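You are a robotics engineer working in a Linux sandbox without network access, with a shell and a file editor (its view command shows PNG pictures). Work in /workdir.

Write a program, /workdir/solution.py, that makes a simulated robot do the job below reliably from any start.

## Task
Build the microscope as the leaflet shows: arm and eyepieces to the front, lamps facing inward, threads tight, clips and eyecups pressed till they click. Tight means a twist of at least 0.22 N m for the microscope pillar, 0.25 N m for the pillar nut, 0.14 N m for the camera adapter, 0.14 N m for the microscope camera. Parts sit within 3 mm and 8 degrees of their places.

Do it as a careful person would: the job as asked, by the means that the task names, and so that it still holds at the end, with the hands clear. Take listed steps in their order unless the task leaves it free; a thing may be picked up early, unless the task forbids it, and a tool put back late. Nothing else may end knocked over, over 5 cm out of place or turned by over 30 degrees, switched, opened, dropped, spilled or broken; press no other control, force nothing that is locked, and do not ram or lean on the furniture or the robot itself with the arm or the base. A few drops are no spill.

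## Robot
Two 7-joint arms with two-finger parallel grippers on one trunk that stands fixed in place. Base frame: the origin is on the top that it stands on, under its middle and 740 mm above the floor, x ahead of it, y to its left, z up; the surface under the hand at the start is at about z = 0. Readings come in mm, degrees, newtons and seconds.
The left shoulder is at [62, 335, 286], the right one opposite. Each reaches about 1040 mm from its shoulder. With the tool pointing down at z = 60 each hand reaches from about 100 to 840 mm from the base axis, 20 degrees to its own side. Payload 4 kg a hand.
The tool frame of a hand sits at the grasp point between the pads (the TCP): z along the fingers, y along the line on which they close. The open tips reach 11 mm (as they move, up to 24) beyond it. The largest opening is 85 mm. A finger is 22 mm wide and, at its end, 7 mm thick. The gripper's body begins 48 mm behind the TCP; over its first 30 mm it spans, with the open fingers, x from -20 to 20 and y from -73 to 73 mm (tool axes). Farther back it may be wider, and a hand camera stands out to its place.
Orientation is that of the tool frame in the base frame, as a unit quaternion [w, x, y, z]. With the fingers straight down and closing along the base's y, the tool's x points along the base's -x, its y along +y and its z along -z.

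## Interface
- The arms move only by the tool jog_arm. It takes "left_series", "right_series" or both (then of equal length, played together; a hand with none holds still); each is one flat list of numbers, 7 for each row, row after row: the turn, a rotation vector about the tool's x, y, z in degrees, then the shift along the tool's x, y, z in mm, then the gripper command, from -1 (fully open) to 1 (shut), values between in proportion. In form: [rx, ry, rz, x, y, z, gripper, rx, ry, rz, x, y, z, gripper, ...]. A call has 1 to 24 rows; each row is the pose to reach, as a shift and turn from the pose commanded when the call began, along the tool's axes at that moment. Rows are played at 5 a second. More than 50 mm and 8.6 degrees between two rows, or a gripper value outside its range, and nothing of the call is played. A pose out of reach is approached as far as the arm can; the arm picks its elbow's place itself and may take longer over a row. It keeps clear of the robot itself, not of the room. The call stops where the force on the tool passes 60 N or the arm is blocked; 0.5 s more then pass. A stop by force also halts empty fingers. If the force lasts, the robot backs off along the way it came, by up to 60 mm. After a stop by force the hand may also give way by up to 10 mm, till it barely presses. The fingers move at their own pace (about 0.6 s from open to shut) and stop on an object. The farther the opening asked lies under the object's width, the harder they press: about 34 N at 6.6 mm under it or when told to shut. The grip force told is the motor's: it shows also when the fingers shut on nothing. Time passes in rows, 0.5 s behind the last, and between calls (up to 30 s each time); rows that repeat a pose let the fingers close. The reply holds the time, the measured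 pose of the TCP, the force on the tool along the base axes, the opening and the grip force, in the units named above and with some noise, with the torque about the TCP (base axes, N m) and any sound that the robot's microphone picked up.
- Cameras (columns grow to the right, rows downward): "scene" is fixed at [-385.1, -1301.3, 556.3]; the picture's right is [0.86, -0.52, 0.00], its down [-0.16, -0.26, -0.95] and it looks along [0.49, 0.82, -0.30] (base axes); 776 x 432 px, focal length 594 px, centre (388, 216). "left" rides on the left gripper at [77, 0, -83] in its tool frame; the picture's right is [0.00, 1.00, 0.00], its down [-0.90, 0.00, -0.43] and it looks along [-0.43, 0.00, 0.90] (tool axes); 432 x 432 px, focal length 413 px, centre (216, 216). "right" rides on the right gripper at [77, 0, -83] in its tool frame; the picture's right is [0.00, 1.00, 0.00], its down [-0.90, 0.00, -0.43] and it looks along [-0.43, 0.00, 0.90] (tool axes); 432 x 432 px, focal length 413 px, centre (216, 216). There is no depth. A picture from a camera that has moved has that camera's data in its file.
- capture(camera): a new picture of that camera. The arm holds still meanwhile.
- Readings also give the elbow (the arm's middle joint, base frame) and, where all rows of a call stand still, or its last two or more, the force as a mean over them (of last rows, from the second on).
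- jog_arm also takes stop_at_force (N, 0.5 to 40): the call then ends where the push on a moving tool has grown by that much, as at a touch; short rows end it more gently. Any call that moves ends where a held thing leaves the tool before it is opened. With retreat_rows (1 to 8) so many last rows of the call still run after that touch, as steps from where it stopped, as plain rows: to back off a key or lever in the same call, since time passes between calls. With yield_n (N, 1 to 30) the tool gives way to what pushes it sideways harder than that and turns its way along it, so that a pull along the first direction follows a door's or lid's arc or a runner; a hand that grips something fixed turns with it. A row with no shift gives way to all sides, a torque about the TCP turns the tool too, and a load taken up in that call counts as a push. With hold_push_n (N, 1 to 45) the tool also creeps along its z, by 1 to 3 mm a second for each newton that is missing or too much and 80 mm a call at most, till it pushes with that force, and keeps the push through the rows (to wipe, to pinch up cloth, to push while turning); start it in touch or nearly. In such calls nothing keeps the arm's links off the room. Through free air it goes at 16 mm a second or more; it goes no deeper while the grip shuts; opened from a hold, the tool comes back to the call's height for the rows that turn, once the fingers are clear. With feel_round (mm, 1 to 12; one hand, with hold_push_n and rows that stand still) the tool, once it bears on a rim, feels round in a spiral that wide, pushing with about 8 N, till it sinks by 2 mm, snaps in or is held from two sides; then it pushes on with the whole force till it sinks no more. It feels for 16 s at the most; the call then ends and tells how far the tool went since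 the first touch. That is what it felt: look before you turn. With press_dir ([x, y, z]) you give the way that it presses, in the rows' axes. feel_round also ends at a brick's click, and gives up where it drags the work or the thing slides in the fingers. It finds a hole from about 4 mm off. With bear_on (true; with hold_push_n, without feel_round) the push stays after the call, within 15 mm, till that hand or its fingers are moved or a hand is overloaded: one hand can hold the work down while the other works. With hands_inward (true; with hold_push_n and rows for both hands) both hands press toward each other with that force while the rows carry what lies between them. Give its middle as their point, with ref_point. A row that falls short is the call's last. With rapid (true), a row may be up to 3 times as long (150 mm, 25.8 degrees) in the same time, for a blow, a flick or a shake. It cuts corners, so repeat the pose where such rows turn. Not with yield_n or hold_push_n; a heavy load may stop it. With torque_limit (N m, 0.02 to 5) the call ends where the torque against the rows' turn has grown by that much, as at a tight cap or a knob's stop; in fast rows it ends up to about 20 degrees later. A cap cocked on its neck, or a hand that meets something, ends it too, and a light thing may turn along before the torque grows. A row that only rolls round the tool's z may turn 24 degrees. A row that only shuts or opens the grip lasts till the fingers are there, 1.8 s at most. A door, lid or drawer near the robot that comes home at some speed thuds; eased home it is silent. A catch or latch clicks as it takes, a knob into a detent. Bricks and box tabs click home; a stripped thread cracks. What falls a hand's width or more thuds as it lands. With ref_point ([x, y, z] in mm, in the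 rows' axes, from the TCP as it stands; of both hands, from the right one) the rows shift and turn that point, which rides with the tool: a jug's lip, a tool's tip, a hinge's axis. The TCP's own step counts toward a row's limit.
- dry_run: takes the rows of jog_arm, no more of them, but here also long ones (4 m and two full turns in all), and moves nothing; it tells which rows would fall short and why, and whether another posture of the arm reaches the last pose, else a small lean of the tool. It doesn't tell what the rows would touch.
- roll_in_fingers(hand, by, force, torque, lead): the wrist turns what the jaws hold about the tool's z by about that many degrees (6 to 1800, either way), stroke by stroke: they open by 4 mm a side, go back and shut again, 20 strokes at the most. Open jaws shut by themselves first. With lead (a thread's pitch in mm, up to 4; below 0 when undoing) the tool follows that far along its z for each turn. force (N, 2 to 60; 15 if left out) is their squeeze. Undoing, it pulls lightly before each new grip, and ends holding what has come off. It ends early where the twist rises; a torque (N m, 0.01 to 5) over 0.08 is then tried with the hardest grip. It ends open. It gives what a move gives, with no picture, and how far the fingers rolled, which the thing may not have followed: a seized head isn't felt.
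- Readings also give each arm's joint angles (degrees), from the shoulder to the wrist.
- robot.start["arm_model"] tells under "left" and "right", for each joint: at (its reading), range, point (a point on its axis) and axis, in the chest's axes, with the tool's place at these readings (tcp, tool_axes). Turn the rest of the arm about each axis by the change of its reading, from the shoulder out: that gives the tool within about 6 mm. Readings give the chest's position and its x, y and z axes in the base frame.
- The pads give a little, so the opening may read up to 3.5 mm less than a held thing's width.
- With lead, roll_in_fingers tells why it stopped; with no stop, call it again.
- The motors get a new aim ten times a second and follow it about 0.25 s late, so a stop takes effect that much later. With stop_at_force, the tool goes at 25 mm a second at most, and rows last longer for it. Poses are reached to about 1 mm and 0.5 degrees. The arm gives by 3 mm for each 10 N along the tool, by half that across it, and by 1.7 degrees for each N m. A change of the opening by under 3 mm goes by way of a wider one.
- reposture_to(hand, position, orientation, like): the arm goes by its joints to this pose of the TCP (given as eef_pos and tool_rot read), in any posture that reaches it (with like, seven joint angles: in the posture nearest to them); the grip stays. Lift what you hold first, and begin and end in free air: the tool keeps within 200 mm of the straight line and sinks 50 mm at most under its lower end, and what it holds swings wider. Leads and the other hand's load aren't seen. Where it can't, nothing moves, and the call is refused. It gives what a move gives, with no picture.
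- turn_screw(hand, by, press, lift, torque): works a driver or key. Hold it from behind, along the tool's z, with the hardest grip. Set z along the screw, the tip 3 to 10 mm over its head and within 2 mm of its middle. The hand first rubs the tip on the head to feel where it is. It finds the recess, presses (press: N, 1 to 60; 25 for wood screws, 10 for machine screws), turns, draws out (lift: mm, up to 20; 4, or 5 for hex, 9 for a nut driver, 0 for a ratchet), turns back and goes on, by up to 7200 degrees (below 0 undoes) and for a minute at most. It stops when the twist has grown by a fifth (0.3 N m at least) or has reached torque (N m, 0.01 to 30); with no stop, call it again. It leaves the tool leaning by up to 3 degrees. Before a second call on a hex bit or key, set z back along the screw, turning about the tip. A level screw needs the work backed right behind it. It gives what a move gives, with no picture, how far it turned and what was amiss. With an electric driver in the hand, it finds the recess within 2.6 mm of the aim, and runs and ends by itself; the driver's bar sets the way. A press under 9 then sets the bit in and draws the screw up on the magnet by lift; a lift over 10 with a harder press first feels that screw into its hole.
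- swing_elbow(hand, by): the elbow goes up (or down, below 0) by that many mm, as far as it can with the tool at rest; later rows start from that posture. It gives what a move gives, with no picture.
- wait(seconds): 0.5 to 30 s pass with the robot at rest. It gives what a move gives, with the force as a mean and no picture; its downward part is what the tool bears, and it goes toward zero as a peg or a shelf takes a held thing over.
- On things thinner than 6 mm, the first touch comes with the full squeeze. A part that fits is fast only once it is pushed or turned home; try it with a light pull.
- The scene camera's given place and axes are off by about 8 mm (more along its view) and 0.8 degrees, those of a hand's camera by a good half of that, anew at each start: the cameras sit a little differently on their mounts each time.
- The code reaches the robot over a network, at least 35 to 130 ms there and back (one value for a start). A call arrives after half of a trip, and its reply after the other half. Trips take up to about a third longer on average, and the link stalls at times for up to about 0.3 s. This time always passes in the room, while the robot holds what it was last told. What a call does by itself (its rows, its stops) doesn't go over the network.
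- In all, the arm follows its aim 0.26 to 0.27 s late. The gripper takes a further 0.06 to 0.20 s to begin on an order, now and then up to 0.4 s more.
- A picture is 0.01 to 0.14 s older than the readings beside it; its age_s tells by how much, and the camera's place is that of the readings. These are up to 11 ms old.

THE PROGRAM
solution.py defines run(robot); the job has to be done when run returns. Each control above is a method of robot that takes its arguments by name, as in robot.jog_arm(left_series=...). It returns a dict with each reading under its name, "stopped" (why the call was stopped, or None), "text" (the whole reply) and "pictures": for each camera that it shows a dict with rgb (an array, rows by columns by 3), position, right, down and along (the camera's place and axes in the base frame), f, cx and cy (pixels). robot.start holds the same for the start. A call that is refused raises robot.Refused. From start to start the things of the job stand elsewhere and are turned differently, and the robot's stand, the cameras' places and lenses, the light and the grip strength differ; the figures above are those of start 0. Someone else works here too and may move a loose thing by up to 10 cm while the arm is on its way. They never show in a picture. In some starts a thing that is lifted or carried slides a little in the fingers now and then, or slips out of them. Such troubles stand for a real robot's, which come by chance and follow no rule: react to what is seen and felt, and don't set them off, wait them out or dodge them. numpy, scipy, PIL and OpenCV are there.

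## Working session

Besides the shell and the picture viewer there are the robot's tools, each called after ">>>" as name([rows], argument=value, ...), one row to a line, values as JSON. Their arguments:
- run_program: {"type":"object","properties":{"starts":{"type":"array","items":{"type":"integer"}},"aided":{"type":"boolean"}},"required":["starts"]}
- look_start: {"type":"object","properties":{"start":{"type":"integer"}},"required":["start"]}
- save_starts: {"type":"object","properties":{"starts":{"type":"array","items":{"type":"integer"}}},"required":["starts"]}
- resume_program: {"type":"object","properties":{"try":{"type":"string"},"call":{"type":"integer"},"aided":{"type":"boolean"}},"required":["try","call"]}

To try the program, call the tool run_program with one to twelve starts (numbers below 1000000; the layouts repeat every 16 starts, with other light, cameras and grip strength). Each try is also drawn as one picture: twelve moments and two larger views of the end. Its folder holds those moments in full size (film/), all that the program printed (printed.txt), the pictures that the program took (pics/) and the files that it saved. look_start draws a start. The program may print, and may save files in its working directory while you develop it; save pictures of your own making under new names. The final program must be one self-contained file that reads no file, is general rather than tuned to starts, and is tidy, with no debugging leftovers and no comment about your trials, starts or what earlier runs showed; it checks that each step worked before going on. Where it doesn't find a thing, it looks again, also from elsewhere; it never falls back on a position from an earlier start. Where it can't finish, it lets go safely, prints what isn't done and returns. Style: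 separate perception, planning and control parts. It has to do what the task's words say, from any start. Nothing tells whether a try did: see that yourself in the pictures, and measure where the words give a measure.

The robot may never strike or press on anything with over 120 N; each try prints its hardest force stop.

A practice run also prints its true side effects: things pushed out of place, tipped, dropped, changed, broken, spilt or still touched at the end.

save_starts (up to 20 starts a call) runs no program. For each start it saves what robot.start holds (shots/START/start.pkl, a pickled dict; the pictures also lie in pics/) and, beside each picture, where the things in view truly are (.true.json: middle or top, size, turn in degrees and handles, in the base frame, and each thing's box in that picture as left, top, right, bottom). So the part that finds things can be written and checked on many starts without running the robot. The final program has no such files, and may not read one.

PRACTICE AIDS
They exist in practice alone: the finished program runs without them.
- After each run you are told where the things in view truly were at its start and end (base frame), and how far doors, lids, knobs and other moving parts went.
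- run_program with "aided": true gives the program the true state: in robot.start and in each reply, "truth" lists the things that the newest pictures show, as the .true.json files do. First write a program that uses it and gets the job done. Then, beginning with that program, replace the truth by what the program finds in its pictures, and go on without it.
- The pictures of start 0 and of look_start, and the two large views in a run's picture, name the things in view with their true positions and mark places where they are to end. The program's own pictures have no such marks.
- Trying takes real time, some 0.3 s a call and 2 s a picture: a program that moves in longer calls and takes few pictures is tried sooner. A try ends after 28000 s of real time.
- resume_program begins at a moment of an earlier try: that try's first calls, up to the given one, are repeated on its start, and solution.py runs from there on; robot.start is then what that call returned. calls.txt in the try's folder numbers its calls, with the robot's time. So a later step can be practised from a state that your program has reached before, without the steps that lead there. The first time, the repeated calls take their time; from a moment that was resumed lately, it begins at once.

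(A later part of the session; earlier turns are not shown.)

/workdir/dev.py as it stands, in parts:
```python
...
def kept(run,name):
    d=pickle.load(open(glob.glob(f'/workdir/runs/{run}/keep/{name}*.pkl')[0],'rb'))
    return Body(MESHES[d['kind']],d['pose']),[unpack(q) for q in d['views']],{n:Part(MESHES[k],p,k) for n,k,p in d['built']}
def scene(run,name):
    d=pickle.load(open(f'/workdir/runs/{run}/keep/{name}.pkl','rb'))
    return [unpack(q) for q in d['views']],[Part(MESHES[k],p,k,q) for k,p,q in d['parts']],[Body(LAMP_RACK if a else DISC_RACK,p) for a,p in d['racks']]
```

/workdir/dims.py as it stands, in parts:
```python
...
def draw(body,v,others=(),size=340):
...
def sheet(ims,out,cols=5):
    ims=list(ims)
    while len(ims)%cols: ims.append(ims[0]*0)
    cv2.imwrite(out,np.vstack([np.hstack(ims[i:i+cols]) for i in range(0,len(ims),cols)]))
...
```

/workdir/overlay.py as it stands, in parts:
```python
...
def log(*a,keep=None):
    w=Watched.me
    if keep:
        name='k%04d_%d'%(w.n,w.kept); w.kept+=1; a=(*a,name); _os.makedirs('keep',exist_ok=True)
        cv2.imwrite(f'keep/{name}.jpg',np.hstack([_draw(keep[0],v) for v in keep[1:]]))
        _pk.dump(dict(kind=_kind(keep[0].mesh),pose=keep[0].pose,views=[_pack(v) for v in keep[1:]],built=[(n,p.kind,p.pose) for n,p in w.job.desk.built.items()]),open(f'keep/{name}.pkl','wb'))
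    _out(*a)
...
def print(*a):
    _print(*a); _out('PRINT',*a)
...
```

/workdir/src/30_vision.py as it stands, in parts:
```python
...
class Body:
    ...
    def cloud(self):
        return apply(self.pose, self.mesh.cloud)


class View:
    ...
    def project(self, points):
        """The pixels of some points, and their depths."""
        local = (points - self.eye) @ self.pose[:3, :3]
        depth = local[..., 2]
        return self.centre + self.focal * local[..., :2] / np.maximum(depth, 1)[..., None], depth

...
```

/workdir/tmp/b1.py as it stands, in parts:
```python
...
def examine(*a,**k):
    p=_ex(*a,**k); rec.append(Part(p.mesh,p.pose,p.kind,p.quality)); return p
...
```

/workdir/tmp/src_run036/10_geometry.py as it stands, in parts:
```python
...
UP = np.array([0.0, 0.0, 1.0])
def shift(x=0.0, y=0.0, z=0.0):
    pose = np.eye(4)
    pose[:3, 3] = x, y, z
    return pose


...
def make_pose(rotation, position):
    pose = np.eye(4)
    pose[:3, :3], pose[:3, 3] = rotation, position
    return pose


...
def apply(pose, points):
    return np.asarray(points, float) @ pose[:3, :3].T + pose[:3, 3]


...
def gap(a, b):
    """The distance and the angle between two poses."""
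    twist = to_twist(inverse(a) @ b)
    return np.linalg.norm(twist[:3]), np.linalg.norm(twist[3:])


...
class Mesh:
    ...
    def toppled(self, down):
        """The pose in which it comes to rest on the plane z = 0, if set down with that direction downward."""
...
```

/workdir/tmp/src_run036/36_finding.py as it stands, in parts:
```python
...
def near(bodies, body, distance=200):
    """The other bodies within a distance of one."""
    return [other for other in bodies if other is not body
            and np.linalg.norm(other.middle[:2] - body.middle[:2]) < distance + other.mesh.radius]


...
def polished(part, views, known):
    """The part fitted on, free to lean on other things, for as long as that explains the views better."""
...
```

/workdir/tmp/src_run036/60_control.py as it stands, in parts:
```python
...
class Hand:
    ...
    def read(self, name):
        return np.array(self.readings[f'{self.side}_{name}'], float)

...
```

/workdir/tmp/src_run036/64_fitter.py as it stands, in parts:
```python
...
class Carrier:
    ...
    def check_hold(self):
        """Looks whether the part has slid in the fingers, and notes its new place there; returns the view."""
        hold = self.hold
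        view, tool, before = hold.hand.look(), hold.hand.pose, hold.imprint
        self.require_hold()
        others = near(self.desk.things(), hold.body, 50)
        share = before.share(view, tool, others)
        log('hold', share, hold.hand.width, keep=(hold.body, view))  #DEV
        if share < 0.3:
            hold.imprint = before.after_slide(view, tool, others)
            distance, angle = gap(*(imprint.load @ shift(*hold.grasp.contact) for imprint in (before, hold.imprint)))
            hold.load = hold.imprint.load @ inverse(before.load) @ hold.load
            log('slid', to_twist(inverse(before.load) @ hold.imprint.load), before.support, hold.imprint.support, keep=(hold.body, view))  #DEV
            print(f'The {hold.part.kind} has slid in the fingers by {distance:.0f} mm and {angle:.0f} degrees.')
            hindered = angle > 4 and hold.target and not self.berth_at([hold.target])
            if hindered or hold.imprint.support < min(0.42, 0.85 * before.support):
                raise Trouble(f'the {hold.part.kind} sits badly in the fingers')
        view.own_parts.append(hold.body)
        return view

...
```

View /workdir/tmp/a.png

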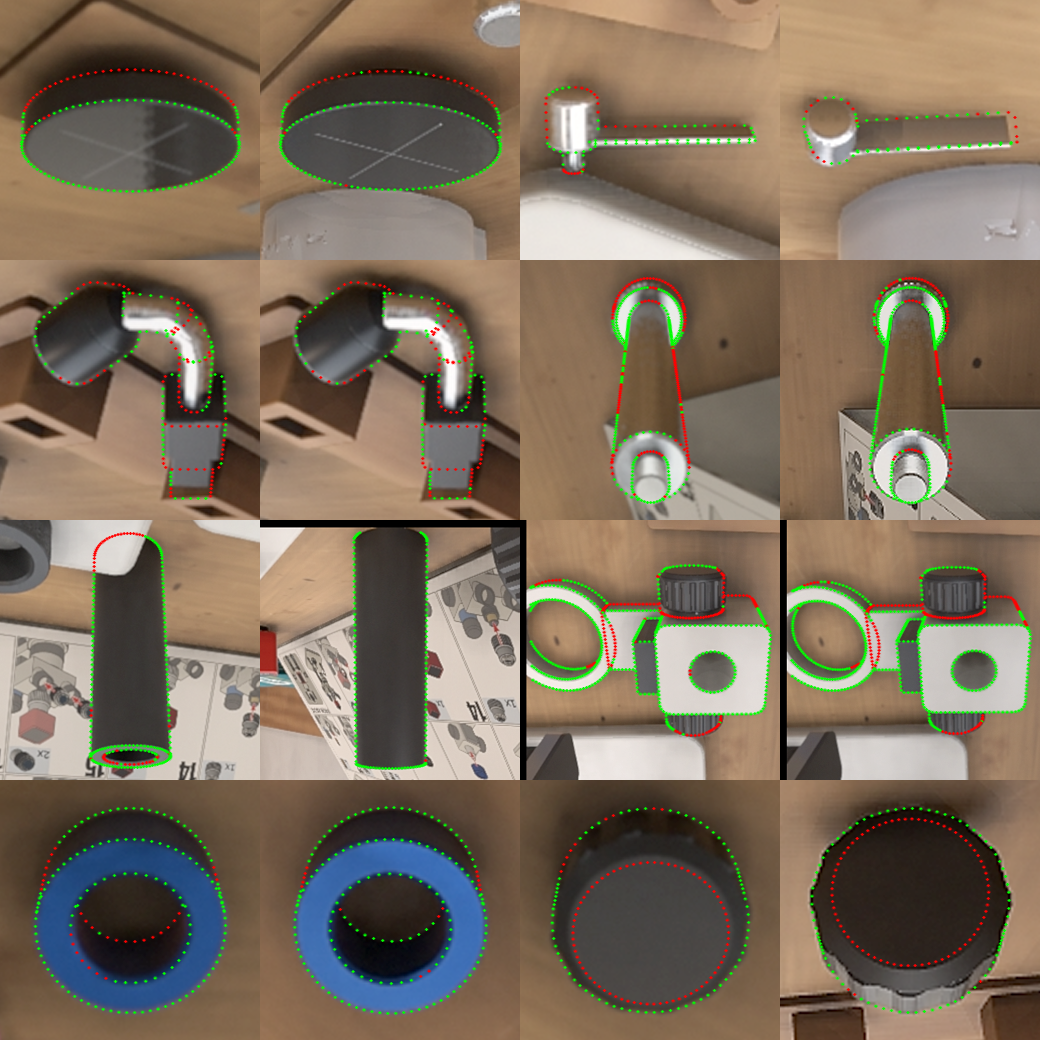

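View /workdir/tmp/b.png

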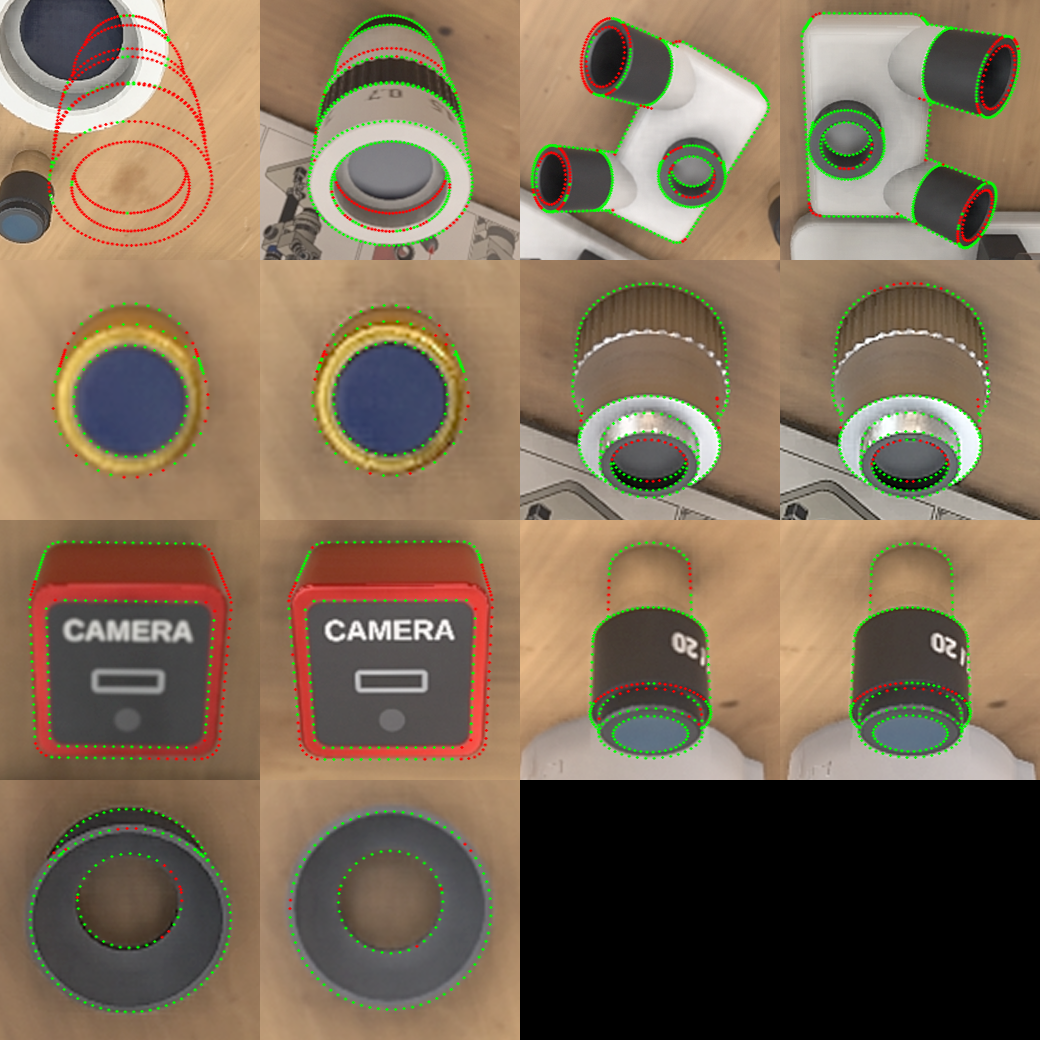

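```bash
cd /workdir && cat > tmp/b4.py <<'E'
exec(open('/workdir/dev.py').read())
import re
def laid_flat(part):
    rest = part.mesh.toppled(-part.pose[2, :3])
    tilt = Rotation.align_vectors([UP], [part.pose[:3, :3] @ rest[2, :3]])[0].as_matrix()
    pose = make_pose(tilt @ part.pose[:3, :3], rest[:3, 3])
    return shift(*(part.middle - apply(pose, part.mesh.middle))[:2]) @ pose
ims=[]
for f in sorted(glob.glob('runs/03[2-6]_start*/log.txt')):
    run=f.split('/')[1]; c=0
    for l in open(f):
        m=re.match(r' *(\d+) +\d+ parts; missing \[\] racks \d cpu \d+ (\w+) (-?\d+),(-?\d+),\S+ L(\d+) q\S+$',l.strip())
        if m and int(m[5])>5 and c<2:
            c+=1
            try: V,P,R=scene(run,'s%04d'%int(m[1]))
            except Exception as e: continue
            if len(V)>4: continue
            p=[q for q in P if q.kind==m[2]][-1]; K=[o for o in P+R if o is not p]
            a=polished(examine(p.kind,p.pose,V,K),V,K)
            b=examine(p.kind,laid_flat(a),V,K,0.1); b=examine(p.kind,b.pose,V,K,0.1)
            dist=min(cKDTree(o.cloud).query(a.cloud)[0].min() for o in near(K,a))
            print(run,m[1],p.kind,'old %.2f L%.0f | free %.2f L%.0f z%.1f zmin %.1f | flat %.2f L%.0f z%.1f'%(p.quality,p.lean,a.quality,a.lean,a.pose[2,3],a.cloud[:,2].min(),b.quality,b.lean,b.pose[2,3]),'gap',np.round(gap(a.pose,b.pose),1),'dist %.0f'%dist,flush=True)
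            ims+=[draw(a,V[1],size=200),draw(b,V[1],size=200)]
sheet(ims,cols=8)
E
OMP_NUM_THREADS=1 python3 tmp/b4.py
```

```text
032_start55 260 clip old 0.54 L96 | free 0.50 L104 z9.7 zmin 0.0 | flat 0.42 L90 z6.0 gap [ 3.8 14.5] dist 15
032_start55 272 clip old 0.58 L90 | free 0.62 L90 z6.0 zmin 0.0 | flat 0.63 L90 z6.0 gap [0.1 1.5] dist 12
032_start58 361 lamp old 0.51 L90 | free 0.53 L90 z11.2 zmin 2.9 | flat 0.42 L89 z8.0 gap [3.2 2.6] dist 2Traceback (most recent call last):
  File "/workdir/tmp/b4.py", line 21, in <module>
    dist=min(cKDTree(o.cloud).query(a.cloud)[0].min() for o in near(K,a))
ValueError: min() iterable argument is empty
```

View /workdir/tmp/a.png

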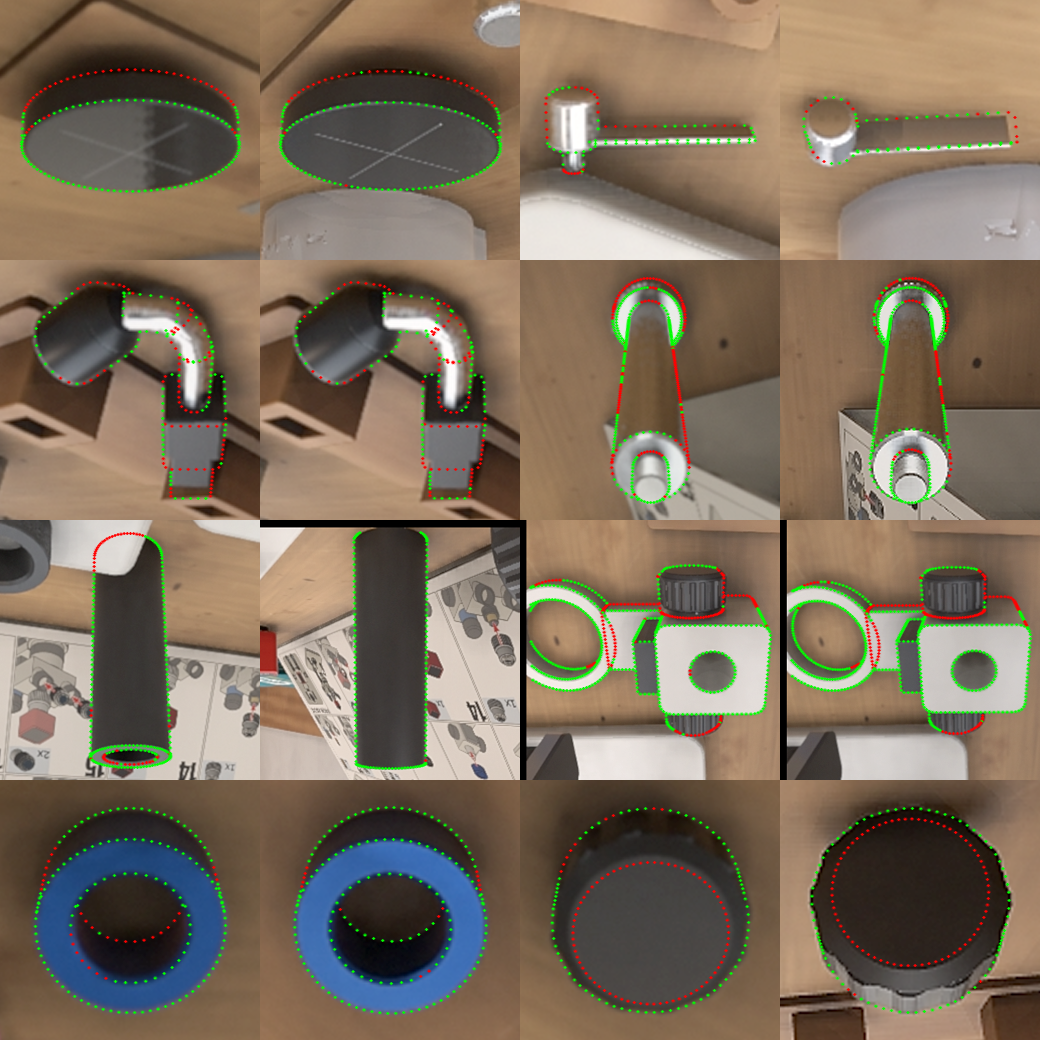

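```bash
cd /workdir && sed -i 's/dist=min(cKDTree(o.cloud).query(a.cloud)\[0\].min() for o in near(K,a))/dist=min([99]+[cKDTree(o.cloud).query(a.cloud)[0].min() for o in near(K,a)])/; s/size=200/size=230/g; s/cols=8/cols=6/' tmp/b4.py && OMP_NUM_THREADS=1 python3 tmp/b4.py
```

```text
032_start55 260 clip old 0.54 L96 | free 0.50 L104 z9.7 zmin 0.0 | flat 0.42 L90 z6.0 gap [ 3.8 14.5] dist 15
032_start55 272 clip old 0.58 L90 | free 0.62 L90 z6.0 zmin 0.0 | flat 0.63 L90 z6.0 gap [0.1 1.5] dist 12
032_start58 361 lamp old 0.51 L90 | free 0.53 L90 z11.2 zmin 2.9 | flat 0.42 L89 z8.0 gap [3.2 2.6] dist 2
032_start58 412 lamp old 0.47 L89 | free 0.52 L89 z7.7 zmin 0.0 | flat 0.51 L90 z8.0 gap [0.4 1.2] dist 99
032_start60 404 clip old 0.51 L13 | free 0.60 L14 z20.6 zmin 19.1 | flat 0.00 L12 z0.5 gap [20.1  1.5] dist 0
035_start64 349 lamp old 0.49 L90 | free 0.53 L89 z10.2 zmin 2.0 | flat 0.49 L89 z7.9 gap [2.4 2.3] dist 2
035_start64 404 lamp old 0.59 L91 | free 0.61 L91 z8.9 zmin 0.0 | flat 0.59 L90 z8.1 gap [0.8 2.2] dist 85
035_start66 1072 head old 0.73 L55 | free 0.75 L55 z16.2 zmin 0.0 | flat 0.75 L56 z16.4 gap [0.2 0.1] dist 38
035_start69 245 clip old 0.76 L16 | free 0.77 L16 z3.9 zmin 0.7 | flat 0.57 L12 z0.6 gap [3.3 4.2] dist 3
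035_start71 259 clip old 0.67 L90 | free 0.66 L90 z6.0 zmin 0.0 | flat 0.66 L90 z6.0 gap [0.3 1.4] dist 11
035_start71 295 clip old 0.68 L89 | free 0.68 L89 z5.9 zmin 0.0 | flat 0.67 L90 z6.0 gap [0.4 3.4] dist 25
035_start72 249 clip old 0.70 L90 | free 0.69 L89 z8.6 zmin 2.9 | flat 0.52 L90 z6.1 gap [3.2 1.5] dist 2
035_start72 302 clip old 0.81 L11 | free 0.81 L11 z0.2 zmin 0.0 | flat 0.77 L12 z0.3 gap [0.3 1.4] dist 63
035_start73 395 lamp old 0.48 L89 | free 0.52 L89 z10.5 zmin 2.8 | flat 0.44 L89 z7.9 gap [2.8 1. ] dist 2
036_start74 416 lamp old 0.36 L92 | free 0.43 L92 z11.6 zmin 2.3 | flat 0.33 L89 z8.0 gap [3.7 5.4] dist 1
036_start74 472 lamp old 0.48 L90 | free 0.53 L90 z8.8 zmin 0.0 | flat 0.53 L90 z8.2 gap [0.6 0.7] dist 99
036_start76 291 clip old 0.58 L88 | free 0.60 L88 z5.7 zmin 0.0 | flat 0.59 L90 z6.0 gap [0.4 2.5] dist 3
036_start76 343 clip old 0.60 L90 | free 0.61 L90 z6.4 zmin 0.4 | flat 0.60 L90 z6.0 gap [0.3 0.1] dist 74
036_start77 292 clip old 0.67 L103 | free 0.69 L104 z9.7 zmin 0.0 | flat 0.60 L90 z6.0 gap [ 4.  14.3] dist 13
036_start77 305 clip old 0.63 L103 | free 0.64 L103 z9.7 zmin 0.2 | flat 0.58 L90 z6.0 gap [ 3.8 13.3] dist 13
036_start78 292 clip old 0.67 L92 | free 0.69 L93 z6.7 zmin 0.0 | flat 0.66 L90 z6.1 gap [0.7 2.7] dist 1
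036_start80 403 lamp old 0.48 L89 | free 0.51 L89 z10.5 zmin 2.2 | flat 0.45 L89 z7.9 gap [2.7 2.3] dist 2
036_start80 462 lamp old 0.62 L91 | free 0.64 L91 z8.9 zmin 0.0 | flat 0.61 L90 z8.3 gap [0.7 2.2] dist 84
```

View /workdir/tmp/a.png

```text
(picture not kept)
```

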